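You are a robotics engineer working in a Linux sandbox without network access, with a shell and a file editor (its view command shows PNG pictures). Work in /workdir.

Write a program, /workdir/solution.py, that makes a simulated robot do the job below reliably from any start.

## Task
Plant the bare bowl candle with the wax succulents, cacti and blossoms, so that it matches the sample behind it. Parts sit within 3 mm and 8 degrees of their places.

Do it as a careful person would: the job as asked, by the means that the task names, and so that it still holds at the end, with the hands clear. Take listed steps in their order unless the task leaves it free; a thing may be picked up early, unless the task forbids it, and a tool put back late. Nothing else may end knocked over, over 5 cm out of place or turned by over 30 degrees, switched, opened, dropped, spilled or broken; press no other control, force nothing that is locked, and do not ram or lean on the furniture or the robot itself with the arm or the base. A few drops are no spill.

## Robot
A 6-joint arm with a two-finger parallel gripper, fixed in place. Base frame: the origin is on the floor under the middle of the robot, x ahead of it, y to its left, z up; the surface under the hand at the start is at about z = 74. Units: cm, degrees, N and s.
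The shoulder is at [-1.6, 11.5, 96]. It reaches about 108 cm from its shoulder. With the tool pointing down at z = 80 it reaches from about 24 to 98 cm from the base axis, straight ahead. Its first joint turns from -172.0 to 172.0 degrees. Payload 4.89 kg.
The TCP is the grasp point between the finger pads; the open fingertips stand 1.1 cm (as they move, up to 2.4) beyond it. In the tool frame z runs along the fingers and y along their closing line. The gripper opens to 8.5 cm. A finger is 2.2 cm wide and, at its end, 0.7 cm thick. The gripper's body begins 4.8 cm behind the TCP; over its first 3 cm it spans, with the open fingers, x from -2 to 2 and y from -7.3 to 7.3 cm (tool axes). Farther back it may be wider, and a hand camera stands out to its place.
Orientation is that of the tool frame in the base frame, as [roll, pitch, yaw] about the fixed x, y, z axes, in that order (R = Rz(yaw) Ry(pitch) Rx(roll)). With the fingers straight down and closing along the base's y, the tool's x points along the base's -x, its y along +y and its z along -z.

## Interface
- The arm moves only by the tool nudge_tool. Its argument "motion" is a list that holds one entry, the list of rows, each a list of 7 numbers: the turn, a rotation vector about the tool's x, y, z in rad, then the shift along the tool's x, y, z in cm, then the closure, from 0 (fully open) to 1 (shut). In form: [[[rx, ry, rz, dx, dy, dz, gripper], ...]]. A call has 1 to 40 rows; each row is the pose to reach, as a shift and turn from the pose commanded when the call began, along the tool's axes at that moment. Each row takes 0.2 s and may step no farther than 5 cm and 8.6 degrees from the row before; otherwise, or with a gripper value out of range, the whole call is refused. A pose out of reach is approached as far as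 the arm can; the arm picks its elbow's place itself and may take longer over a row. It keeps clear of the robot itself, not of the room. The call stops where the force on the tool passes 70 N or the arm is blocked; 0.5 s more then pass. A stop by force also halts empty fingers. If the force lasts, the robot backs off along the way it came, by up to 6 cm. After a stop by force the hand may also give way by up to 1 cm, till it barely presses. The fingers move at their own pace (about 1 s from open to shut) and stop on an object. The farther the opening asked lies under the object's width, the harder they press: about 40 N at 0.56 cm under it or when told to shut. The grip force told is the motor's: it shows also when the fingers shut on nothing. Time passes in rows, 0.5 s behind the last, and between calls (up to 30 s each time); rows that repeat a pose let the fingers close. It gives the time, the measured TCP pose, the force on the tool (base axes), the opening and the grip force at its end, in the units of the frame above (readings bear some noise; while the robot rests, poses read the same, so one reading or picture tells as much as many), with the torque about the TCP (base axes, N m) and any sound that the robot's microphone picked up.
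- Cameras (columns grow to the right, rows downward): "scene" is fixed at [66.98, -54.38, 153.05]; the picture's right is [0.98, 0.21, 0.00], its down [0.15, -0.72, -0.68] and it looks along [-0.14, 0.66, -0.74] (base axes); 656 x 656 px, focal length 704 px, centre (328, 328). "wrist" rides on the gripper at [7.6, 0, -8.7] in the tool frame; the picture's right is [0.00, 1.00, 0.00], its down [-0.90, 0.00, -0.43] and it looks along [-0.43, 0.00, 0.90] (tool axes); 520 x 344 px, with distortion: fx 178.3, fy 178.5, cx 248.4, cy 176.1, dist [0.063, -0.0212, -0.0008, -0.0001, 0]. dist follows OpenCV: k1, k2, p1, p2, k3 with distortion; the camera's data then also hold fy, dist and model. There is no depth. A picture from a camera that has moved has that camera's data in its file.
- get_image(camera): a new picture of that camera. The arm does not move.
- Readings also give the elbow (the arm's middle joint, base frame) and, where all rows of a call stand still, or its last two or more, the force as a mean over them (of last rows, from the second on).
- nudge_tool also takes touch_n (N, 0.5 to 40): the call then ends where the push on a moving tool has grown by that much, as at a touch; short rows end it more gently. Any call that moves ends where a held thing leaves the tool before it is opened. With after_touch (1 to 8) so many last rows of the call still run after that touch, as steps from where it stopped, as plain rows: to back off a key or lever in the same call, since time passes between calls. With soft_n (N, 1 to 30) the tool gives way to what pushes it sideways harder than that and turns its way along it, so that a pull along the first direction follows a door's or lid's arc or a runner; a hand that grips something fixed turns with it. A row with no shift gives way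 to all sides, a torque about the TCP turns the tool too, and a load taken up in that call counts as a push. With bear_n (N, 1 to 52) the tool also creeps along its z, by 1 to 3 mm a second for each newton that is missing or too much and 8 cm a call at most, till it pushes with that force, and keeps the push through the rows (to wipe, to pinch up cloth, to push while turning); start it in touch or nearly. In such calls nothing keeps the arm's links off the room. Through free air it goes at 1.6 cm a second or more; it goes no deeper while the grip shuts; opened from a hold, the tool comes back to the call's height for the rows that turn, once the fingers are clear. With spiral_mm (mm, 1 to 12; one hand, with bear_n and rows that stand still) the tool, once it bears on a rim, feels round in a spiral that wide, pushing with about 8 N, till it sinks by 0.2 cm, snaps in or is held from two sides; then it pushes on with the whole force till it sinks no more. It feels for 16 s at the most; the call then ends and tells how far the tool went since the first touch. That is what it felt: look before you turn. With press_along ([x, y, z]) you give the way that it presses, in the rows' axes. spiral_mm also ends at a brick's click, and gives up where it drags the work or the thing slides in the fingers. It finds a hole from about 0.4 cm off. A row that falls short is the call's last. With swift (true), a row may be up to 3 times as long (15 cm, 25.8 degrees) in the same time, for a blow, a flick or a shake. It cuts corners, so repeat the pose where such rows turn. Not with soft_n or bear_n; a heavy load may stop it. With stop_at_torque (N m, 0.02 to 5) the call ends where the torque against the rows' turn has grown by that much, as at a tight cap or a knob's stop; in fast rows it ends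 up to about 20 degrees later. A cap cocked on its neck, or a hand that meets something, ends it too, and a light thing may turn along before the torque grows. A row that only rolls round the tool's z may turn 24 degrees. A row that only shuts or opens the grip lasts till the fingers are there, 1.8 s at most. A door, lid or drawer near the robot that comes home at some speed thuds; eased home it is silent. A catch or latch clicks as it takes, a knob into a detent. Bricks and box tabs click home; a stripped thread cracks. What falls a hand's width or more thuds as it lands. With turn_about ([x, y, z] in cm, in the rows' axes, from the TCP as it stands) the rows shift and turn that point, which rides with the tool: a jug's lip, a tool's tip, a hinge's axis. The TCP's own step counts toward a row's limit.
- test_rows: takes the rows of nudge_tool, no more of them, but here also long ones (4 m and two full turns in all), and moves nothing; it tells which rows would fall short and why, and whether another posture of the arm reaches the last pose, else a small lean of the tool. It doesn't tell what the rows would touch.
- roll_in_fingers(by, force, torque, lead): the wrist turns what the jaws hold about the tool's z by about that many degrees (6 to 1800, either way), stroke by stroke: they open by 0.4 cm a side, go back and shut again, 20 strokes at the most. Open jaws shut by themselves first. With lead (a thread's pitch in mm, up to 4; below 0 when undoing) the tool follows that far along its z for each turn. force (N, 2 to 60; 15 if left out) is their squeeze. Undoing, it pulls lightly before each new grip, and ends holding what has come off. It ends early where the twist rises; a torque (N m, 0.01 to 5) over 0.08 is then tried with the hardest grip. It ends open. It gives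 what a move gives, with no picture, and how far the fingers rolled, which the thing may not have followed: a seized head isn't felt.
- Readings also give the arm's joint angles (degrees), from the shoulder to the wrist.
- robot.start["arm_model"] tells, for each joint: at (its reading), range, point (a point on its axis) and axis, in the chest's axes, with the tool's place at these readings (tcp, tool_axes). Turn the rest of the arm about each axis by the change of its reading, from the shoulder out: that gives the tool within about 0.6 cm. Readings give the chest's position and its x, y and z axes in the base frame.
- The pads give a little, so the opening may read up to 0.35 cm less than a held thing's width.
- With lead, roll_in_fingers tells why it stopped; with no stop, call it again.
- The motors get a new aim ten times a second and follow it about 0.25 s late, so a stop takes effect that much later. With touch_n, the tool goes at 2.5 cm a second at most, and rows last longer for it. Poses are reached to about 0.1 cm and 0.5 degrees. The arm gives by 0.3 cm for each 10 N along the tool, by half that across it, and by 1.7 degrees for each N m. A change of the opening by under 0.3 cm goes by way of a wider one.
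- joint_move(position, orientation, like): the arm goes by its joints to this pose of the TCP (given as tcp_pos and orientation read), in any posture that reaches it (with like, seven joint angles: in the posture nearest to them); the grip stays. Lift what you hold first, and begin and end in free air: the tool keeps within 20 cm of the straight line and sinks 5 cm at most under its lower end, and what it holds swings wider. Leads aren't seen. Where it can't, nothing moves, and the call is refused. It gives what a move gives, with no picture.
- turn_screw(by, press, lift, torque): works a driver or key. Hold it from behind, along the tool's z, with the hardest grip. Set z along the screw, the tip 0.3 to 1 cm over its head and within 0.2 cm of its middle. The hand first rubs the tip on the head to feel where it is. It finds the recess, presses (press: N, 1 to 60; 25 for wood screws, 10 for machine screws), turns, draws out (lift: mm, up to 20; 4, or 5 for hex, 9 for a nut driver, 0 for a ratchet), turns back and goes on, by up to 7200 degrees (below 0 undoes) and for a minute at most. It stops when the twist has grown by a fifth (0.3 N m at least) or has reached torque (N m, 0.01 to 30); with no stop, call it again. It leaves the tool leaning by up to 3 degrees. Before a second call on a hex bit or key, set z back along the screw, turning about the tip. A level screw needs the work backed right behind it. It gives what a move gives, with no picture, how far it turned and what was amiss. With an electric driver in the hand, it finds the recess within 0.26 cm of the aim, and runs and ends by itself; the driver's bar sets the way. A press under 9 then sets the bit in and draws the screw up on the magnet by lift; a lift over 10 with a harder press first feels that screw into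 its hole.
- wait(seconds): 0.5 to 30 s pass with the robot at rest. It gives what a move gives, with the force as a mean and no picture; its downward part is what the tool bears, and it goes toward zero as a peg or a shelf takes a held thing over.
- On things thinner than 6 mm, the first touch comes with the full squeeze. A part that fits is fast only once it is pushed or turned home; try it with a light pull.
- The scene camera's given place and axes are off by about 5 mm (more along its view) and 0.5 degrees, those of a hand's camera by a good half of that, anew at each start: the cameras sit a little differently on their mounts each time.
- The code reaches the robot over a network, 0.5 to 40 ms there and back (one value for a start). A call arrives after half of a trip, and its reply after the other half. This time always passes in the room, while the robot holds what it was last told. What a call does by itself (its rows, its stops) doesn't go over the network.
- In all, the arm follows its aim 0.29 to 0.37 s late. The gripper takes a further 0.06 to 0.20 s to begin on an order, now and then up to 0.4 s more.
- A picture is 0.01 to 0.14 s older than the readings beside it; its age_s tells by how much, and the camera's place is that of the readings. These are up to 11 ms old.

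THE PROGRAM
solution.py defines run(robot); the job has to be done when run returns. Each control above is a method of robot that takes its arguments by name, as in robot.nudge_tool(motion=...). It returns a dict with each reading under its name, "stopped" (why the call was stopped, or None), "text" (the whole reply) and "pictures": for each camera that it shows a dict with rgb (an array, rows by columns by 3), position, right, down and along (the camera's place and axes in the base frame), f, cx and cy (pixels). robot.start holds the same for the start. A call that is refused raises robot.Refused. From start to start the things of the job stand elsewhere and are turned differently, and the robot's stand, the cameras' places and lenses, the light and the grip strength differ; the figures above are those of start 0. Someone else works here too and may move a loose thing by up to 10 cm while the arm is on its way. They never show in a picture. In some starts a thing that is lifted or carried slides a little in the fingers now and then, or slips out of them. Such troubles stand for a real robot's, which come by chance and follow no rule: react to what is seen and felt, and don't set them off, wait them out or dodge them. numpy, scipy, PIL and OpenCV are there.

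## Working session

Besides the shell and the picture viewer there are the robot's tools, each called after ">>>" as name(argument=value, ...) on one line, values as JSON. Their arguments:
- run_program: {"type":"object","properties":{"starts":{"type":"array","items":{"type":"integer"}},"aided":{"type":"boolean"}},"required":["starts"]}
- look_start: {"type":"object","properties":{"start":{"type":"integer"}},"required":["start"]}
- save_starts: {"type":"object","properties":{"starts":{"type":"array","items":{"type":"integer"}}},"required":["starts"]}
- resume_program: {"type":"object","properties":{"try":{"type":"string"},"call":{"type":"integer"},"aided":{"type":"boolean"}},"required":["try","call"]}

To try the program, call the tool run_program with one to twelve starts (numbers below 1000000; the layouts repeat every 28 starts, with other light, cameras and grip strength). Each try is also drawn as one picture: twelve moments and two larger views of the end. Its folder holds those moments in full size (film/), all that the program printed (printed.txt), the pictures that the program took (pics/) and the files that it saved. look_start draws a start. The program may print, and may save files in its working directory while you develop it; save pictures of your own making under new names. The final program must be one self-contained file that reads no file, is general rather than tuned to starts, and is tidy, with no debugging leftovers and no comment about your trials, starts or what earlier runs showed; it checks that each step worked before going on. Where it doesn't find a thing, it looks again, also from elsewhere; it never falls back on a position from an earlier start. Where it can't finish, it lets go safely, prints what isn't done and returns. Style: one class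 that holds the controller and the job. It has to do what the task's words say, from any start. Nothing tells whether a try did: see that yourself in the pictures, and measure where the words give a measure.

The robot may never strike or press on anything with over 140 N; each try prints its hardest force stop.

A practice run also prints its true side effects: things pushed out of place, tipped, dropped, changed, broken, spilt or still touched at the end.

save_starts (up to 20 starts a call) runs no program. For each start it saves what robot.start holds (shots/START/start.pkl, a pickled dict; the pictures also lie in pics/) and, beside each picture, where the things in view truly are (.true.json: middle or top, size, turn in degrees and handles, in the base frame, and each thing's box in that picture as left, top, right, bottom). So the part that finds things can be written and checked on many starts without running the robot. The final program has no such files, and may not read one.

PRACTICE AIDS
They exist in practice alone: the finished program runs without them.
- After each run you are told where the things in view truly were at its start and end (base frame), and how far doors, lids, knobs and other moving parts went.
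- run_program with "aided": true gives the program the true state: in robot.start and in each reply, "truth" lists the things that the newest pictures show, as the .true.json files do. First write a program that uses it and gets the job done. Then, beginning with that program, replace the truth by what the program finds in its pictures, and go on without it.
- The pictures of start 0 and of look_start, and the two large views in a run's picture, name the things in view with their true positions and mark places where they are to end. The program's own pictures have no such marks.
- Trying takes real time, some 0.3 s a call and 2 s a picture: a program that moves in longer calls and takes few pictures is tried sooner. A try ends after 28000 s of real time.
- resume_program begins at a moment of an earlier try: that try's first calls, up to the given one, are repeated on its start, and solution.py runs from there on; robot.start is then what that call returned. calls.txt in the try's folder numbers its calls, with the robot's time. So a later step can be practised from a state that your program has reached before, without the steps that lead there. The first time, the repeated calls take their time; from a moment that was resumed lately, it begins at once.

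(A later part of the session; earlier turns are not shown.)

```bash
cd /workdir; cat src/40_camera.py src/50_colour.py
```

```text
    # ------------------------------------------------------------------ cameras

    def make_view(self, picture, on_hand):
        view = Record(rgb=np.ascontiguousarray(picture["rgb"]), on_hand=on_hand,
                      told_place=np.array(picture["position"], float),
                      told_axes=np.column_stack([picture[k] for k in ("right", "down", "along")]),
                      focal=np.array([picture["f"], picture.get("fy", picture["f"])], float),
                      centre=np.array([picture["cx"], picture["cy"]], float),
                      dist=np.array(picture.get("dist", np.zeros(5)), float),
                      maps=None, blobs={})
        return self.fix_view(view, self.camera_fix if on_hand else np.zeros(6))

    @staticmethod
    def fix_view(view, fix):
        view.place = view.told_place + view.told_axes @ fix[:3]
        view.axes = view.told_axes @ Rotation.from_rotvec(fix[3:]).as_matrix()
        return view

    def look(self, camera="wrist"):
        return self.make_view(self.robot.get_image(camera=camera)["pictures"][camera], camera == "wrist")

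    @staticmethod
    def project(view, points):
        q = (np.asarray(points, float) - view.place) @ view.axes
        xy = np.clip(q[..., :2] / np.maximum(q[..., 2:], 0.5), -2.0, 2.0)
        x, y, r2 = xy[..., 0], xy[..., 1], (xy ** 2).sum(-1)
        k1, k2, p1, p2, k3 = view.dist
        r2 = np.minimum(r2, 3.2)
        gain = 1 + r2 * (k1 + r2 * (k2 + r2 * k3))
        return view.centre + view.focal * np.stack([x * gain + 2 * p1 * x * y + p2 * (r2 + 2 * x * x),
                                                    y * gain + 2 * p2 * x * y + p1 * (r2 + 2 * y * y)], -1)

    def rays(self, view, pixels):
        matrix = np.array([[view.focal[0], 0, view.centre[0]], [0, view.focal[1], view.centre[1]], [0, 0, 1]])
        xy = cv2.undistortPoints(np.asarray(pixels, float).reshape(-1, 1, 2), matrix, view.dist)[:, 0]
        return self.unit(np.c_[xy, np.ones(len(xy))] @ view.axes.T)

    def on_level(self, view, pixels, z):
        rays = self.rays(view, pixels)
        return view.place + rays * ((z - view.place[2]) / np.minimum(rays[:, 2:], -0.05))

    @staticmethod
    def sample_image(image, pixels):
        """Values of an image at pixel positions; zero outside it."""
        flat = np.asarray(pixels, np.float32).reshape(-1, 2)
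        padded = np.vstack([flat, np.zeros((-len(flat) % 256, 2), np.float32)]).reshape(-1, 256, 2)
        values = cv2.remap(image, padded, None, cv2.INTER_LINEAR).reshape((-1,) + image.shape[2:])
        return values[:len(flat)].reshape(np.shape(pixels)[:-1] + image.shape[2:])

    def aim_camera(self, target, heading, lean, distance):
        turn = self.frame(heading, lean)
        return target - turn @ (CAMERA_AXIS * distance + CAMERA_PLACE), turn

    # ------------------------------------------------------------------ the bowl

    @staticmethod
    def dark_spots(view):
        """Centres of small dark spots on a bright, even ground."""
        grey = cv2.GaussianBlur(view.rgb.astype(np.float32).mean(2), (0, 0), 0.6)
        ground = cv2.morphologyEx(grey, cv2.MORPH_CLOSE, cv2.getStructuringElement(cv2.MORPH_ELLIPSE, (15, 15)))
        depth = np.clip(1 - grey / np.maximum(ground, 1.0) - 0.18, 0, None)
        count, labels, stats, _ = cv2.connectedComponentsWithStats((depth > 0).astype(np.uint8))
        spots = []
        for i in range(1, count):
            x, y, w, h, area = stats[i]
            if area < 3 or max(w, h) > 16 or max(w, h) > 2.4 * min(w, h) or min(x, y) < 3:
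                continue
            around = grey[y - 3:y + h + 3, x - 3:x + w + 3]
            border = np.r_[around[0], around[-1], around[:, 0], around[:, -1]]
            weight = depth[y:y + h, x:x + w] * (labels[y:y + h, x:x + w] == i)
            if around.shape == (h + 6, w + 6) and border.min() > max(0.72 * border.max(), 60) and weight.max() > 0.08:
                spots.append([x + weight.sum(0) @ np.arange(w) / weight.sum(),
                              y + weight.sum(1) @ np.arange(h) / weight.sum()])
        return np.array(spots).reshape(-1, 2)

    def hole_pattern(self, middle, heading):
        """The eight holes of the ring, then the middle one."""
        return np.vstack([middle + RING_RADIUS * self.direction(heading + 22.5 + 45 * np.arange(8)), middle])

    def holes(self):
        """The holes of the bowl as it now stands."""
        return self.hole_pattern(self.origin + self.bowl_shift, self.bearing(self.axes[:, 0]) + self.bowl_twist)

    def match_holes(self, view, z):
        """The bowl's middle and heading if the view shows its pattern of holes, else None."""
        spots = self.dark_spots(view)
        if len(spots) < 6:
            return None
        points = self.on_level(view, spots, z)
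        best = None
        for middle in points:
            offsets = points - middle
            radii = np.linalg.norm(offsets, axis=1)
            for i in np.flatnonzero(np.abs(radii / RING_RADIUS - 1) < 0.2):
                heading = self.bearing(offsets[i]) - 22.5
                holes = self.hole_pattern(np.zeros(3), heading) * radii[i] / RING_RADIUS
                gaps = np.linalg.norm(holes[:, None] - offsets[None], axis=2).min(1)
                score = np.clip(1 - (gaps / 0.7) ** 2, 0, None).sum()
                if score > 5.2 and (best is None or score > best.score):
                    best = Record(score=score, middle=middle, heading=heading)
        return best

    def find_bowl(self):
        """Find the bowl roughly: in the fixed camera, else with the hand's from several places."""
        found = self.match_holes(self.look("scene"), WAX_LEVEL)
        for swing in (0, 35, -35, 70, -70):
            if found:
                break
            place = self.base + 52 * self.direction(swing) + 13 * UP
            self.move(place, self.frame(self.homeward(place), 0), rest=1)
            found = self.match_holes(self.look(), WAX_LEVEL) or self.match_holes(self.look("scene"), WAX_LEVEL)
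        if not found:
            raise RuntimeError("the bare bowl was not found")
        return found.middle

    def view_holes(self, middle, swing):
        """Look at the bowl from several sides: its rough place and heading, and the holes seen in each view."""
        home = self.homeward(middle) + swing
        sights, heading = [], None
        for swing, lean, distance in ((0, 0, 30), (-75, 0, 22), (-20, -22, 24), (70, 0, 22), (15, 24, 25)):
            tcp, turn = self.aim_camera(middle, home + swing, lean, distance)
            if not self.posture(tcp, turn).fine or not self.move(tcp, turn, rest=2):
                continue
            view = self.look()
            found = self.match_holes(view, middle[2])
            if found:
                heading = found.heading if heading is None else heading
                middle = found.middle
                spots = self.dark_spots(view)
                holes = self.project(view, self.hole_pattern(middle, heading))
                gaps = np.linalg.norm(holes[:, None] - spots[None], axis=2)
                seen = np.flatnonzero(gaps.min(1) < 12)
                sights.append(Record(view=view, holes=seen, spots=spots[gaps.argmin(1)[seen]]))
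        return middle, heading, sights

    def calibrate(self):
        """Fit the bowl's place and the hand camera's mount to the holes as seen from several sides."""
        def misses(x):
            holes = self.hole_pattern(x[:3], x[3])
            errors = [(self.project(self.fix_view(s.view, x[4:]), holes[s.holes]) - s.spots).ravel() for s in sights]
            return np.concatenate(errors + [0.1 * x[4:] / [0.3, 0.3, 0.3, 0.006, 0.006, 0.006]])

        for swing in (0, 25, -25):
            middle, heading, sights = self.view_holes(self.find_bowl(), swing)
            if len(sights) < 3:
                continue
            fit = least_squares(misses, np.r_[middle, heading, np.zeros(6)], loss="soft_l1", f_scale=0.3)
            if np.percentile(np.abs(fit.fun), 90) < 0.8:
                self.origin, self.camera_fix = fit.x[:3] - 0.05 * UP, fit.x[4:]
                views = [self.fix_view(sight.view, self.camera_fix) for sight in sights]
                self.orient_board(views, fit.x[3])
                self.balance_white(views)
                return views
        raise RuntimeError("the hand camera could not be calibrated on the holes of the bowl")

    def orient_board(self, views, heading):
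        """Of the headings that the holes allow, take the one that fits the board's long side."""
        along = np.r_[np.linspace(-32, -13, 14), np.linspace(13, 32, 14)]
        inside = np.array([(x, y, BOARD_TOP) for x in (-11.5, -4, 4, 10.5) for y in along])
        outside = np.array([(x, y, TABLE_TOP) for x in (-20, -16, 16) for y in along])
        best = None
        for candidate in heading + 45 * np.arange(8):
            if abs(self.wrap(candidate - self.bearing(self.origin - self.base))) > 90:
                continue
            self.axes = Rotation.from_euler("z", candidate, degrees=True).as_matrix()
            green = []
            for points in (inside, outside):
                rgb = np.vstack([self.sample_image(v.rgb, self.project(v, self.to_world(points))) for v in views])
                rgb = rgb[rgb.max(1) > 60].astype(float)
                green.append(np.mean(np.clip((2 * rgb[:, 1] - rgb[:, 0] - rgb[:, 2]) / rgb.sum(1), -0.1, 0.15)))
            if best is None or green[1] - green[0] > best[0]:
                best = green[1] - green[0], self.axes
        self.axes = best[1]

    # ------------------------------------------------------------------ colours

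    def balance_white(self, views):
        """Take the camera's colour cast from the bare wax."""
        ring = self.origin + 3.6 * self.direction(np.arange(0, 360, 10))
        rgb = np.vstack([self.sample_image(v.rgb, self.project(v, ring)) for v in views]).astype(float)
        rgb = rgb[(rgb.max(1) < 250) & (rgb.min(1) > 60)]
        if len(rgb) > 10:
            gains = WAX_COLOUR / np.median(rgb / rgb.mean(1, keepdims=True), axis=0)
            self.gains = np.clip(gains / gains.mean(), 0.88, 1.12)

    @staticmethod
    def without_threads(mask):
        core = cv2.erode(mask.astype(np.uint8), np.ones((3, 3), np.uint8))
        return mask & (cv2.dilate(core, np.ones((5, 5), np.uint8)) > 0)

    def maps(self, view):
        """For each pixel: the number of its colour (or CLAY, DARK, -1), and how white, yellow and pale it is."""
        if view.maps is None:
            tint = (view.rgb * (self.gains if view.on_hand else 1.0) / 255).astype(np.float32)
            smooth = cv2.GaussianBlur(tint, (0, 0), 0.6)
            hue, saturation, value = cv2.split(cv2.cvtColor(smooth, cv2.COLOR_RGB2HSV))
            labels = np.full(hue.shape, -1, np.int8)
            labels[(hue > 6) & (hue < 20) & (saturation > 0.36)] = CLAY
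            labels[value < 0.2] = DARK
            for i, (low, high, least) in enumerate(COLOURS.values()):
                in_range = (hue - low) % 360 < high - low
                labels[self.without_threads(in_range & (saturation > least) & (saturation * value > 0.055))] = i
            smooth = cv2.GaussianBlur(tint, (0, 0), 0.9)
            red, green, blue = cv2.split(smooth / (smooth.sum(2, keepdims=True) + 0.02))
            white = (np.abs(red - blue - 0.016) < 0.016) & (np.abs(2 * green - red - blue - 0.006) < 0.012)
            yellow = cv2.dilate(np.minimum(red, green) - blue, np.ones((3, 3), np.uint8)) > 0.09
            chroma = tint / (tint.sum(2, keepdims=True) + 0.02)
            strangeness = np.minimum(np.linalg.norm(chroma - WAX_COLOUR / WAX_COLOUR.sum(), axis=2), 0.2)
            view.maps = Record(labels=labels, white=self.without_threads(white & (value > 0.3)),
                               yellow=yellow.astype(np.float32),
                               pale=(0.05 * np.log(tint.mean(2) + 0.05) - strangeness).astype(np.float32))
        return view.maps

    def mask(self, view, colour):
        maps = self.maps(view)
        return maps.white if colour == "white" else maps.labels == list(COLOURS).index(colour)

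    def blobs(self, view, colour):
        """The patches of a colour: their rays, mean ray and solid angle."""
        if colour not in view.blobs:
            mask = self.mask(view, colour).astype(np.uint8)
            count, patches = cv2.connectedComponents(cv2.morphologyEx(mask, cv2.MORPH_CLOSE, np.ones((3, 3))))
            pixels = np.argwhere(mask)[:, ::-1]
            numbers = patches[mask > 0]
            view.blobs[colour] = []
            for i in range(1, count):
                if 9 <= np.count_nonzero(numbers == i) < 30000:
                    rays = self.rays(view, pixels[numbers == i])
                    weights = (rays @ view.axes[:, 2]) ** 3 / view.focal.prod()
                    view.blobs[colour].append(Record(rays=rays, ray=self.unit(weights @ rays), extent=weights.sum()))
        return view.blobs[colour]

    @staticmethod
    def off_ray(view, rays, point):
        """How far rays pass from a point."""
        return np.linalg.norm(np.cross(rays, point - view.place), axis=-1)

    def outline(self, view, colour, middle, reach):
        """Normals of planes through the camera that touch a part where nothing hides it."""
        if (middle - view.place) @ view.axes[:, 2] < 3:
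            return np.zeros((0, 3))
        near = [b for b in self.blobs(view, colour) if self.off_ray(view, b.rays, middle).min() < 0.6 * reach]
        near = [b for b in near if b.extent > 0.12 * max(other.extent for other in near)]
        if not near:
            return np.zeros((0, 3))
        rays = np.vstack([b.rays for b in near])
        rays = rays[self.off_ray(view, rays, middle) < reach]
        ahead = self.unit(rays.mean(0))
        right = self.unit(np.cross(view.axes[:, 1], ahead))
        ways = self.direction(np.arange(0, 360, 15))[:, :2] @ np.array([right, np.cross(ahead, right)])
        slopes = rays @ ways.T / (rays @ ahead)[:, None]
        edges = rays[slopes.argmax(0)]
        distance = np.linalg.norm(middle - view.place)
        free = self.off_ray(view, edges, middle) < reach - 0.15
        labels, own = self.maps(view).labels, self.mask(view, colour)
        for steps in (2, 3.5):
            beyond = edges + ways * steps / view.focal[0]
            x, y = np.round(self.project(view, view.place + distance * beyond)).astype(int).T
            inside = (x >= 0) & (y >= 0) & (x < labels.shape[1]) & (y < labels.shape[0])
            label = labels[y * inside, x * inside]
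            free &= inside & ((label < 0) | own[y * inside, x * inside] | ((label == DARK) & (steps < 3)))
        return self.unit(ways - ahead * slopes.max(0)[:, None])[free]
```

```bash
cd /workdir; cat src/55_pose.py src/60_room.py
```

```text
    # ------------------------------------------------------------------ poses of parts

    def floor(self, points, kind):
        """The height at which the kit would bear a part of this kind under the points."""
        kit = self.to_kit(points)[..., :2]
        on_board = np.all((kit > [BOARD_X[0], BOARD_Y[0]]) & (kit < [BOARD_X[1], BOARD_Y[1]]), axis=-1)
        z = np.where(np.linalg.norm(kit, axis=-1) < BOWL_RADIUS, 0.0, np.where(on_board, BOARD_TOP, TABLE_TOP))
        if kind.stem:
            seats = [(HOLDERS, HOLDER_TOP - STEM), (self.to_kit(self.holes())[:, :2], -STEM)]
        else:
            seats = [(POSTS, POST_TOP)] + [([self.to_kit(p.base)[:2]], p.kind.top)
                                           for p in self.parts if p.done and p.kind.wick]
        for places, level in seats:
            z = np.where(np.linalg.norm(kit[..., None, :] - places, axis=-1).min(-1) < 0.65, level, z)
        return z + self.origin[2]

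    @staticmethod
    def shape(kind):
        """The whole profile of a part, with its stem and wick."""
        return np.vstack([(STEM_RADIUS, -kind.stem), kind.profile, (0.1, kind.top + kind.wick)])

    def hover(self, kind, bases, axes):
        """How far parts in these poses would float above the floor."""
        shape = self.shape(kind)
        down = self.unit(axes * axes[:, 2:] - UP)
        points = bases[:, None] + shape[:, :1] * down[:, None] + shape[:, 1:] * axes[:, None]
        return (points[..., 2] - self.floor(points, kind)).min(1)

    def pin_evidence(self, view, kind, bases, axes):
        """How well a pale stem and wick show where these poses would put them."""
        pins = [(-h, 0.6, 1.0) for h in (0.6, 0.85, 1.1)]
        pins += [(kind.top + h, 0.4, 0.5) for h in (0.5, 1.0, 1.5) if kind.wick]
        evidence = np.zeros(len(axes))
        for height, flank, weight in pins:
            points = bases + height * axes
            sight = self.unit(view.place - points)
            hidden = np.arctan2(kind.profile[:, 0], np.abs(kind.profile[:, 1] - height)).max()
            seen = -np.sign(height) * (sight * axes).sum(1) < np.cos(hidden + 0.1)
            side = flank * self.unit(np.cross(sight, axes))
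            pixels = self.project(view, np.array([points, points + side, points - side]))
            pale = self.sample_image(self.maps(view).pale, pixels)
            evidence += weight * seen * (np.tanh((pale[0] - pale[1:].max(0)) / 0.04) - 0.25)
        return evidence

    def hub_evidence(self, view, kind, bases, axes):
        """How well a blossom's yellow hub shows from the front and stays hidden from behind in these poses."""
        hubs = bases + (kind.top - 0.15) * axes
        facing = (self.unit(view.place - hubs) * axes).sum(1)
        yellow = self.sample_image(self.maps(view).yellow, self.project(view, hubs))
        return np.clip(4 * facing + 1, -1, 1) * (6 * yellow - 2.5)

    def fit_pose(self, part, guise, views, middle, upright=False):
        """Fit a part near a point to its outlines, its pins or hub and the floor; None if too little shows."""
        kind = part.kind
        views = sorted(views, key=lambda view: np.linalg.norm(view.place - middle))
        outlines = [(view, self.outline(view, guise.colour, middle, guise.reach)) for view in views]
        outlines = [(view, normals) for view, normals in outlines if len(normals) >= 8][:5]
        sights = np.array([self.unit(view.place - middle) for view, _ in outlines])
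        if len(outlines) < 2 or (sights @ sights.T).min() > 0.97:
            return None
        normals = np.vstack([n for _, n in outlines])
        offsets = np.concatenate([n @ (view.place - middle) for view, n in outlines])
        design = np.c_[normals, np.ones(len(normals))]
        products = (design[:, :, None] * design[:, None]).reshape(-1, 16)
        evidence = self.pin_evidence if kind.stem else self.hub_evidence

        def best_of(axes):
            slopes = np.degrees(np.arcsin(np.clip(axes @ normals.T, -1, 1)))
            wanted = offsets - np.interp(slopes, SLOPES, guise.outline)
            weights = np.ones_like(wanted)
            for _ in range(5):
                x = np.linalg.solve((weights @ products).reshape(-1, 4, 4) + np.diag([1e-3, 1e-3, 1e-3, 5.0]),
                                    ((weights * wanted) @ design)[..., None])[..., 0]
                misses = (x @ design.T - wanted) / 0.15
                weights = 1 / (1 + misses ** 2)
            bases = middle + x[:, :3]
            hover = self.hover(kind, bases, axes)
            misfit = np.log1p(misses ** 2).mean(1) + (x[:, 3] / 0.4) ** 2
            cost = 24 * len(outlines) * misfit + 5 * np.log1p((hover / np.where(hover > 0, 0.35, 0.25)) ** 2)
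            cost -= 2 * sum(evidence(view, kind, bases, axes) for view, _ in outlines)
            i = cost.argmin()
            return Record(base=bases[i], axis=axes[i], misfit=misfit[i], hover=hover[i], cost=cost[i],
                          planes=len(normals), guise=guise)

        if upright or guise.outline is HUB_OUTLINE:
            return best_of(UP[None])
        count = np.arange(900)
        pose = best_of(self.direction(137.508 * count, np.degrees(np.arccos(1 - count / 449.5))))
        pose = best_of(self.unit(pose.axis + 0.025 * (np.indices((7, 7, 7)).reshape(3, -1).T - 3)))
        level = best_of(UP[None] if kind.stem else np.array([UP, -UP]))
        nearly_level = pose.axis @ level.axis > np.cos(np.radians(14 if kind.stem else 30))
        return level if nearly_level or level.cost < pose.cost + 5 else pose

    @staticmethod
    def middle_of(part):
        return part.base + part.axis * part.kind.top / 2

    def sightings(self, part, guise, views):
        """Points where patches of the guise's colour and size meet in two views or more, best first."""
        seen = [(view, blob) for view in views for blob in self.blobs(view, guise.colour)]
        if len(seen) < 2:
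            return []
        places, rays = np.array([view.place for view, _ in seen]), np.array([blob.ray for _, blob in seen])
        sizes = np.sqrt([blob.extent / np.pi for _, blob in seen])
        across = np.eye(3) - rays[:, :, None] * rays[:, None]
        i, j = np.nonzero(np.triu((rays @ rays.T < 0.985) & np.any(places[:, None] != places, axis=2)))
        pulls = across @ places[..., None]
        points = np.linalg.solve(across[i] + across[j], pulls[i] + pulls[j])[..., 0]
        kit, heights = self.to_kit(points)[:, :2], points[:, 2] - self.floor(points, part.kind)
        points = points[(heights > -0.5) & (heights < 4.5 + part.kind.top / 2)
                        & np.all((kit > [TABLE_X[0], TABLE_Y[0]]) & (kit < [TABLE_X[1] + 2, TABLE_Y[1]]), axis=1)
                        & (np.linalg.norm((points - self.sample.middle)[:, :2], axis=1) > BOWL_RADIUS + 0.3)]
        offsets = points[:, None] - places
        misses = np.linalg.norm(np.cross(offsets, rays), axis=2)
        radii = (offsets * rays).sum(2) * sizes
        agree = (misses < 0.4 * guise.reach) & (radii > 0.5 * guise.outline[6]) & (radii < 0.75 * guise.reach)
        votes = (agree * (1 - misses / guise.reach)).sum(1) * (agree.sum(1) >= 2)
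        found = []
        for k in np.argsort(-votes)[:np.count_nonzero(votes)]:
            if all(np.linalg.norm(points[k] - other) > 2.5 for other in found):
                found.append(points[k])
        return found[:8 if guise.colour == "white" else 5]

    def best_pose(self, part, guise, views, points):
        """The pose that fits best near one of the points and lies in no larger thing of that colour, or None."""
        rivals = [self.solid(other.base, other.axis, other.kind.profile) for other in self.parts
                  if other.colour == guise.colour and other.base is not None and other.guise.reach > guise.reach]
        if guise.colour == "white":
            rivals = self.stand_solids(0.25)
        poses = []
        for point in points:
            for _ in range(3):
                pose = self.fit_pose(part, guise, views, point)
                if pose is None:
                    break
                point, before = pose.base + pose.axis * part.kind.top / 2, point
                if np.linalg.norm(point - before) < 0.3:
                    break
            if pose and pose.misfit < 0.95 and -0.8 < pose.hover < 3 \
                    and all(self.distance(rival, point) > 0 for rival in rivals):
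                poses.append(pose)
        return min(poses, key=lambda pose: pose.misfit + 0.15 * abs(pose.hover) + 8 / pose.planes, default=None)

    def locate(self, part, views, around=None, thorough=True):
        """Take a part's pose from the views, anywhere or round a point; False if none fits."""
        best = None
        for guise in part.guises if thorough else [part.guise]:
            points = self.sightings(part, guise, views)
            if around is not None:
                points = [p for p in points if np.linalg.norm(p - around) < 13]
                if part.base is not None and np.linalg.norm((last := self.middle_of(part)) - around) < 11:
                    points = [last] + [p for p in points if np.linalg.norm(p - last) > 2.5]
            best = self.best_pose(part, guise, views, points) or best
            if best and abs(best.hover) < 0.3:
                break
        if best:
            resting = abs(best.axis[2]) == 1 and abs(best.hover) < 0.45
            part.base, part.axis, part.guise = best.base - resting * best.hover * UP, best.axis, best.guise
        return best is not None

    # ------------------------------------------------------------------ the sample

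    def share(self, views, points, labels):
        """How much of what the views show at points has one of the labels; the mean over the last axis."""
        shown, hits = 1e-6, 0.0
        for view in views:
            pixels = self.project(view, points)
            shown = shown + self.sample_image((self.maps(view).labels != DARK).astype(np.float32), pixels).sum(-1)
            hits = hits + self.sample_image(np.isin(self.maps(view).labels, labels).astype(np.float32), pixels).sum(-1)
        return hits / shown

    def read_sample(self, views):
        """Find the sample, which part stands in which hole, and which cactus carries which blossom."""
        number = list(COLOURS).index
        ring = self.direction(np.arange(0, 360, 60))
        places = np.mgrid[16:42:0.7, -26:26:0.7, SAMPLE_WAX:SAMPLE_WAX + 0.5].reshape(3, -1).T
        best = (0.0,)
        for twist in range(-20, 21, 4):
            holes = self.to_world(places[:, None] + self.hole_pattern(np.zeros(3), twist))
            cover = self.share(views, holes[:, :, None] + 1.1 * (ring + UP), range(CLAY)).mean(1)
            best = max(best, (cover.max(), twist, holes[cover.argmax()]), key=lambda found: found[0])
        if best[0] < 0.75:
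            return False
        _, twist, holes = best
        stemmed = [part for part in self.parts if part.kind.stem]
        rise = np.outer(np.linspace(0.3, 0.8, len(ring)), UP)
        scores = np.array([self.share(views, holes[:, None] + 0.7 * ring + p.kind.top * rise, [number(p.colour)])
                           for p in stemmed])
        chosen = linear_sum_assignment(-scores)
        if scores[chosen].min() < 0.3:
            return False
        pattern, found = [], []
        for part, hole in zip(stemmed, chosen[1]):
            part.hole = hole
            pose = self.fit_pose(part, part.guise, views, holes[hole] + UP * part.kind.top / 2, upright=True)
            pattern.append(hole)
            found.append(pose.base if pose and pose.misfit < 0.95 else holes[hole])
        fit = least_squares(lambda x: (self.hole_pattern(np.r_[x[:2], 0], x[2])[pattern] - found)[:, :2].ravel(),
                            np.r_[holes[8, :2], self.bearing(self.axes[:, 0]) + twist], loss="cauchy", f_scale=0.2)
        self.sample = Record(middle=np.r_[fit.x[:2], holes[8, 2]], heading=fit.x[2])
        holes = self.hole_pattern(self.sample.middle, self.sample.heading)
        cacti = [part for part in stemmed if part.kind.wick]
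        tops = np.array([holes[cactus.hole] + UP * cactus.kind.top for cactus in cacti])[:, None]
        hubs = self.share(views, tops + 0.25 * ring + 0.75 * UP, [number("yellow")])
        blossoms = [part for part in self.parts if part.kind is BLOSSOM]
        scores = np.array([(hubs + 0.1) * self.share(views, tops + 0.95 * ring + 0.45 * UP,
                                                     [-1 if b.colour == "white" else number(b.colour)])
                           for b in blossoms])
        chosen = linear_sum_assignment(-scores)
        for blossom, cactus in zip(blossoms, chosen[1]):
            blossom.carrier = cacti[cactus]
        return scores[chosen].min() > 0.1

    # ------------------------------------------------------------------ what is in the way

    @staticmethod
    def solid(base, axis, profile):
        """A convex body of revolution, bounded by cones that touch its profile."""
        profile = np.asarray(profile, float)
        height = (profile[:, 1].min() + profile[:, 1].max()) / 2
        return Record(base=base, axis=axis, bounds=(profile @ CONES).max(0), middle=base + height * axis,
                      size=np.linalg.norm(profile - [0, height], axis=1).max())

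    @staticmethod
    def distance(solid, points):
        offsets = points - solid.base
        heights = offsets @ solid.axis
        radii = np.sqrt(np.maximum((offsets ** 2).sum(-1) - heights ** 2, 0))
        return (np.stack([radii, heights], -1) @ CONES - solid.bounds).max(-1)

    @staticmethod
    def box_distance(points, low, high):
        outside = np.maximum(np.subtract(low, points), points - high)
        return np.linalg.norm(np.maximum(outside, 0), axis=-1) + np.minimum(outside.max(-1), 0)

    def part_solids(self, without):
        """The parts whose places are known; stems and wicks are thickened."""
        solids = []
        for part in self.parts:
            if part is not without and part.base is not None:
                pin = [(0.35, -part.kind.stem), (0.35, part.kind.top + part.kind.wick)]
                solids += [self.solid(part.base, part.axis, profile) for profile in (part.kind.profile, pin)]
        return solids

    def stand_solids(self, extra_height=0.0):
        """The holders and posts on the board."""
        stands = ((HOLDERS, HOLDER_RADIUS, HOLDER_TOP), (POSTS, POST_RADIUS, POST_TOP))
        return [self.solid(self.to_world([*place, 0]), UP, [(radius, BOARD_TOP), (radius, top + extra_height)])
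                for places, radius, top in stands for place in places]

    def room_at(self, points, without=None):
        """How far points are from the table, the kit, the sample and the parts; 8 at the most."""
        kit = self.to_kit(points)
        radii = np.linalg.norm((points - self.origin - self.bowl_shift)[:, :2], axis=1)
        gaps = [kit[:, 2] - TABLE_TOP, TABLE_X[1] - kit[:, 0], TABLE_Y[1] - np.abs(kit[:, 1]),
                self.box_distance(kit, (BOARD_X[0], BOARD_Y[0], -9), (BOARD_X[1], BOARD_Y[1], BOARD_TOP)),
                self.box_distance(np.c_[radii, kit[:, 2]], (-BOWL_RADIUS, -9), (BOWL_RADIUS, 0)),
                self.box_distance(np.c_[radii, kit[:, 2]], (WAX_RADIUS + 0.15, -9), (BOWL_RADIUS, BOWL_TOP - 0.1))]
        solids = self.part_solids(without) + self.stand_solids()
        if self.sample:
            solids.append(self.solid(self.sample.middle, UP, [(10.1, -4.3), (10.1, 1), (8.3, 4.8), (1.5, 8)]))
            square = (points - self.sample.middle) @ self.frame(self.sample.heading, 0) * [1, 1, -1]
            gaps.append(self.box_distance(square, (-PLINTH_HALF, -PLINTH_HALF, -20),
                                          (PLINTH_HALF, PLINTH_HALF, PLINTH_TOP - SAMPLE_WAX)))
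        gaps = np.minimum(np.min(gaps, axis=0), 8.0)
        for solid in solids:
            near = np.flatnonzero(np.linalg.norm(points - solid.middle, axis=1) - solid.size < gaps)
            gaps[near] = np.minimum(gaps[near], self.distance(solid, points[near]))
        return gaps

    @staticmethod
    def fingertip(opening):
        """How far the fingertips stand beyond the TCP."""
        return np.interp(opening, (0, 2, 3.6, 5, 7, 8.5), (2.4, 2.38, 2.27, 2.07, 1.6, 1.1))

    def hand(self, opening):
        """Balls (x, y, z, radius) in the tool's axes that stand for the hand."""
        inner, tip = opening / 2, self.fingertip(max(opening - 2 * FINGER_ROOM, 0))
        side = [(x, y, tip - back, 0.0) for x in (-1.1, 0, 1.1) for y in (inner, inner + 0.75)
                for back in (0, 0.9, 1.9, 3.0)]
        side += [(x, inner + y, tip - back, 0.0) for x in (-0.7, 0.7)
                 for y, back in ((1.1, 0.8), (1.3, 1.5), (1.4, 2.6))]
        side += [(x, inner + y, tip - back, 1.05) for x in (-0.5, 0.5) for y, back in ((1.0, 4.7), (2.2, 5.0))]
        side += [(0, 0.45 * inner + 3.4, -6.2, 2.1), (0, 1.9, -6.8, 2.1)]
        side += [(-4.3, 0.8, -9.7, 1.8), (-4.3, 0.8, -11.5, 1.8)]
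        body = [(8.1, 0, -9.8, 2.1), (5.5, 0, -11, 1.8), (0, 0, -11, 4.0), (0, 0, -15, 4.2), (0, 0, -19, 4.8)]
        return np.vstack([side, np.multiply(side, [1, -1, 1, 1]), body])

    def clearance(self, tcps, turns, balls, without=None, lifts=(0.0,)):
        """For each pose the least gap round the balls and the wrist, also when lifted; -9 if out of reach."""
        gaps = np.full(len(tcps), 8.0)
        for lift in lifts:
            some = np.flatnonzero(gaps > -0.8)
            places = tcps[some] + lift * UP
            arm = self.posture(places, turns[some])
            hands = places[:, None] + balls[:, :3] @ turns[some].transpose(0, 2, 1)
            points = np.concatenate([hands, arm.links - np.outer([0, 0.5, 1.5], UP)], 1)
            room = self.room_at(points.reshape(-1, 3), without).reshape(points.shape[:2])
            least = (room - np.r_[balls[:, 3], 6.5, 7.0, 7.5] + np.where(room < 8, 0, 8)).min(1)
            gaps[some] = np.where(arm.fine, np.minimum(gaps[some], least), -9.0)
        return gaps

    def travel(self, tcp, turn):
        """Rise, cross over as low as is safe, and sink to a pose; False if the arm was stopped."""
        balls = np.vstack([self.hand(self.opening), self.hand(self.width)])
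        part = self.held.part if self.held else None
        if part:
            heights = np.linspace(0, part.kind.top, 4)[:, None]
            balls = np.vstack([balls, np.c_[self.held.base + heights * self.held.axis, np.full(4, 1.9)]])
        start, goal = (self.aim, self.aim_turn), (tcp, turn)
        routes = []
        for rise in (0, 2.5, 5, 8, 12, 17, 24):
            for straighten in (False, True):
                level = max(self.aim[2], tcp[2]) + rise
                turns = [self.aim_turn, turn]
                if straighten:
                    turns[1:1] = [self.frame(self.homeward(p), 0) for p in (self.aim, tcp)]
                places = [self.aim] * (len(turns) // 2) + [tcp] * (len(turns) // 2)
                stops = [(self.within_reach(np.r_[p[:2], level], t), t) for p, t in zip(places, turns)]
                way = stops[:1] + [pose for pair in zip(stops, stops[1:]) for pose in self.leg(*pair, 1.5)]
                lack = 1.8 - np.minimum(self.clearance(*map(np.array, zip(*way)), balls, part), 1.8)
                routes.append(Record(stops=[start] + stops + [goal], gap=1.8 - lack.max(),
                                     cost=lack.max() + 0.5 * lack.mean() + 0.01 * rise + 0.2 * straighten))
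            route = min(routes, key=lambda route: route.cost)
            if route.cost < 0.01 * (rise + 1):
                break
        if route.gap < min(self.clearance(*map(np.array, zip(start, goal)), balls, part).min(), 0) - 0.5:
            raise RuntimeError("there is no clear way for the hand")
        poses = []
        for a, b in zip(route.stops, route.stops[1:]):
            if np.abs(a[0] - b[0]).max() > 0.05 or np.abs(a[1] - b[1]).max() > 0.005:
                poses += self.leg(a, b, 3.2 if part else 4.4) + [b]
        return self.follow(poses + [goal])
```

```bash
cd /workdir; cat src/70_plan.py
```

```text
    # ------------------------------------------------------------------ planning

    @staticmethod
    def worth(gap):
        """What a gap round the hand is worth: the first millimetres count most."""
        return 12 * np.minimum(gap, 0.15) + 2.5 * np.minimum(gap, 0.5) + 0.3 * np.minimum(gap, 1.5) - 3.5

    def seat(self, part):
        """Where the base of a part belongs."""
        if part.carrier:
            return np.r_[part.carrier.base[:2], self.origin[2] + part.carrier.kind.top]
        return self.holes()[part.hole]

    def holds(self, part):
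        """Ways to grip a part, best first: one for each lean, depth and slant of the part in the hand."""
        kind, standing = part.kind, part.axis[2] == 1
        leans, heights = (LEANS[np.abs(LEANS) < 30], kind.waists[:1]) if standing else (LEANS, kind.waists)
        headings = self.bearing(part.axis) + np.arange(0, 360, 15)
        grid = np.reshape(np.meshgrid(headings, leans, heights, kind.depths, kind.shifts), (5, -1))
        skew = np.degrees(np.arcsin(np.clip(np.abs(self.direction(grid[0] - 90) @ part.axis), 0, 1)))
        heading, lean, height, depth, shift, skew = np.vstack([grid, skew])[:, skew <= kind.skew]
        turns = self.frame(heading, lean)
        waists = np.c_[shift, 0 * shift, self.fingertip(kind.width) - depth]
        tcps = part.base + np.outer(height, part.axis) - np.einsum("nij,nj->ni", turns, waists)
        gaps = self.clearance(tcps, turns, self.hand(kind.width + 2 * FINGER_ROOM), part, (0, 1.2, 2.6, HOVER))
        slant = np.degrees(np.arctan2(self.direction(heading) @ part.axis, part.axis[2]))
        scores = self.worth(gaps) - 0.9 * np.abs(shift) - 0.07 * np.minimum(skew, 36) - (lean / 55) ** 2 \
            - 0.3 * np.abs(height - kind.waists[0]) - 0.06 * standing * np.abs(lean) \
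            - (1.2 if standing else 3.0) * (kind.depths[-1] - depth) - (self.posture(tcps, turns).roll / 300) ** 2
        for turn in part.missed:
            scores -= 2.5 * ((turns * turn).sum((1, 2)) > 2.85) + (lean / 45) ** 2
        best = {}
        for i in np.argsort(-scores):
            if gaps[i] > -0.3:
                best.setdefault((lean[i], depth[i], round(slant[i] / 20), skew[i] < 8), Record(
                    tcp=tcps[i], turn=turns[i], lean=lean[i], height=height[i], waist=waists[i],
                    slant=slant[i], skew=skew[i], gap=gaps[i], score=scores[i]))
        return list(best.values())

    def goals(self, part, hold):
        """What a hold is good for: kind of place, slant at release, and moves left after it."""
        kind, tilt = part.kind, self.tilt_of(part.axis)
        goals = [("seat", 0, 0)] if tilt == 0 else []
        if kind.stem and hold.skew < 8:
            goals.append(("holder", 0, 2 if tilt == 0 else 1))
        for rest, left in kind.rests.items():
            goals += [("table", sign * rest, left + 0.5 * (rest > tilt - 15)) for sign in (1, -1)]
        return goals + [("table", hold.slant, 4.5)]

    def places(self, part, hold, place, slant, aside):
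        """Where the gripped waist of a part could be put, and what each place is worth."""
        kind = part.kind
        if place == "seat":
            waists = self.seat(part)[None] + hold.height * UP
        elif place == "holder":
            waists = self.to_world([(x, y, HOLDER_TOP + hold.height) for x, y in HOLDERS])
        else:
            down = abs(np.sin(np.radians(slant))), -np.cos(np.radians(slant))
            height = TABLE_TOP + ((self.shape(kind) - [0, hold.height]) @ down).max()
            waists = self.to_world([(x, y, height) for x in (-20, -26) for y in range(-30, 31, 10)])
        room = np.full(len(waists), 6.0)
        if not (place == "seat" and part.carrier):
            for solid in self.part_solids(part):
                for height in (0.8, kind.top - 0.8):
                    room = np.minimum(room, self.distance(solid, waists + (height - hold.height) * UP) - kind.width / 2)
        ways = np.linalg.norm(waists - part.base, axis=1)
        worths = 0.4 * np.minimum(room, 3 if place == "holder" else 6) - 0.01 * ways \
            - 0.05 * np.maximum(np.linalg.norm(waists - self.base, axis=1) - 75, 0)
        free = (room > (-0.2 if place == "seat" else 0.3)) & (ways > 16 * aside)
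        return waists[free], (worths - worths.max())[free]

    def plan(self, part, aside=False):
        """The best next move for a part: a hold and a place to let go of it; None if there is none.

        A part that is to go aside is taken well away; one that is in the hand already is laid on the table.
        """
        allowed = ["table"] if self.held else ["table", "holder"] if aside else ["table", "holder", "seat"]
        options = []
        for hold in [self.held.hold] if self.held else self.holds(part):
            for place, slant, left in self.goals(part, hold):
                lean = self.wrap(hold.lean - hold.slant + slant)
                if place in allowed and LEANS[0] <= lean <= LEANS[-1]:
                    options.append((hold.score - 3.5 * left - (lean / 55) ** 2, hold, place, slant, lean))
        best = None
        hand = self.hand(part.kind.width + 2 * FINGER_ROOM)
        swings = {"seat": np.arange(0, 360, 11.25), "holder": np.arange(0, 360, 30), "table": [90, -90, 65, -65]}
        for promise, hold, place, slant, lean in sorted(options, key=lambda option: -option[0])[:80]:
            if best and best.score > promise - 0.8:
                break
            waists, worths = self.places(part, hold, place, slant, aside)
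            if not len(waists):
                continue
            headings = np.tile(self.bearing(self.axes[:, 0]) + np.array(swings[place]), len(waists))
            waists, worths = np.repeat(waists, len(swings[place]), 0), np.repeat(worths, len(swings[place]))
            turns = self.frame(headings, lean)
            tcps = waists - turns @ hold.waist
            gaps = self.clearance(tcps, turns, hand, part, (0, 1.5, 3, HOVER + 1.5))
            scores = promise + worths + self.worth(gaps) - (self.posture(tcps, turns).roll / 300) ** 2
            if place == "table":
                regrips = self.frame(headings + 180 * (slant > 0), -54)
                scores -= 4 * (self.clearance(waists + UP - regrips @ hold.waist, regrips, hand, part) < 0.5)
            i = scores.argmax()
            if gaps[i] > -0.3 and (best is None or scores[i] > best.score):
                best = Record(hold=hold, place=place, waist=waists[i], turn=turns[i],
                              gap=min(hold.gap, gaps[i]), score=scores[i])
        return best

    def blocker(self, part, plan):
        """The neighbour that is best taken away first if a part or its place is hemmed in, else None."""
        if plan and plan.gap > 0.1 and (plan.place == "seat" or part.axis[2] < 1):
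            return None
        spots = [self.middle_of(part)] + [self.seat(part)] * (self.tilt_of(part.axis) == 0)
        choices = []
        for other in self.uncovered([p for p in self.parts if p is not part and p.base is not None]):
            distance = np.linalg.norm(spots - self.middle_of(other), axis=1).min()
            if distance > 12 or other is part.carrier or other.moves >= MOST_MOVES:
                continue
            base, other.base = other.base, None
            freed = self.plan(part)
            other.base = base
            gain = (freed.score if freed else -40.0) - (plan.score if plan else -40.0)
            removal = self.plan(other, aside=True) if gain > 0.6 + other.done or not plan else None
            if removal and (not plan or removal.gap > min(plan.gap, 0.1) - 0.02):
                choices.append((gain + self.worth(removal.gap) - other.done - 0.2 * distance, other))
        return max(choices, key=lambda choice: choice[0])[1] if choices else None
```

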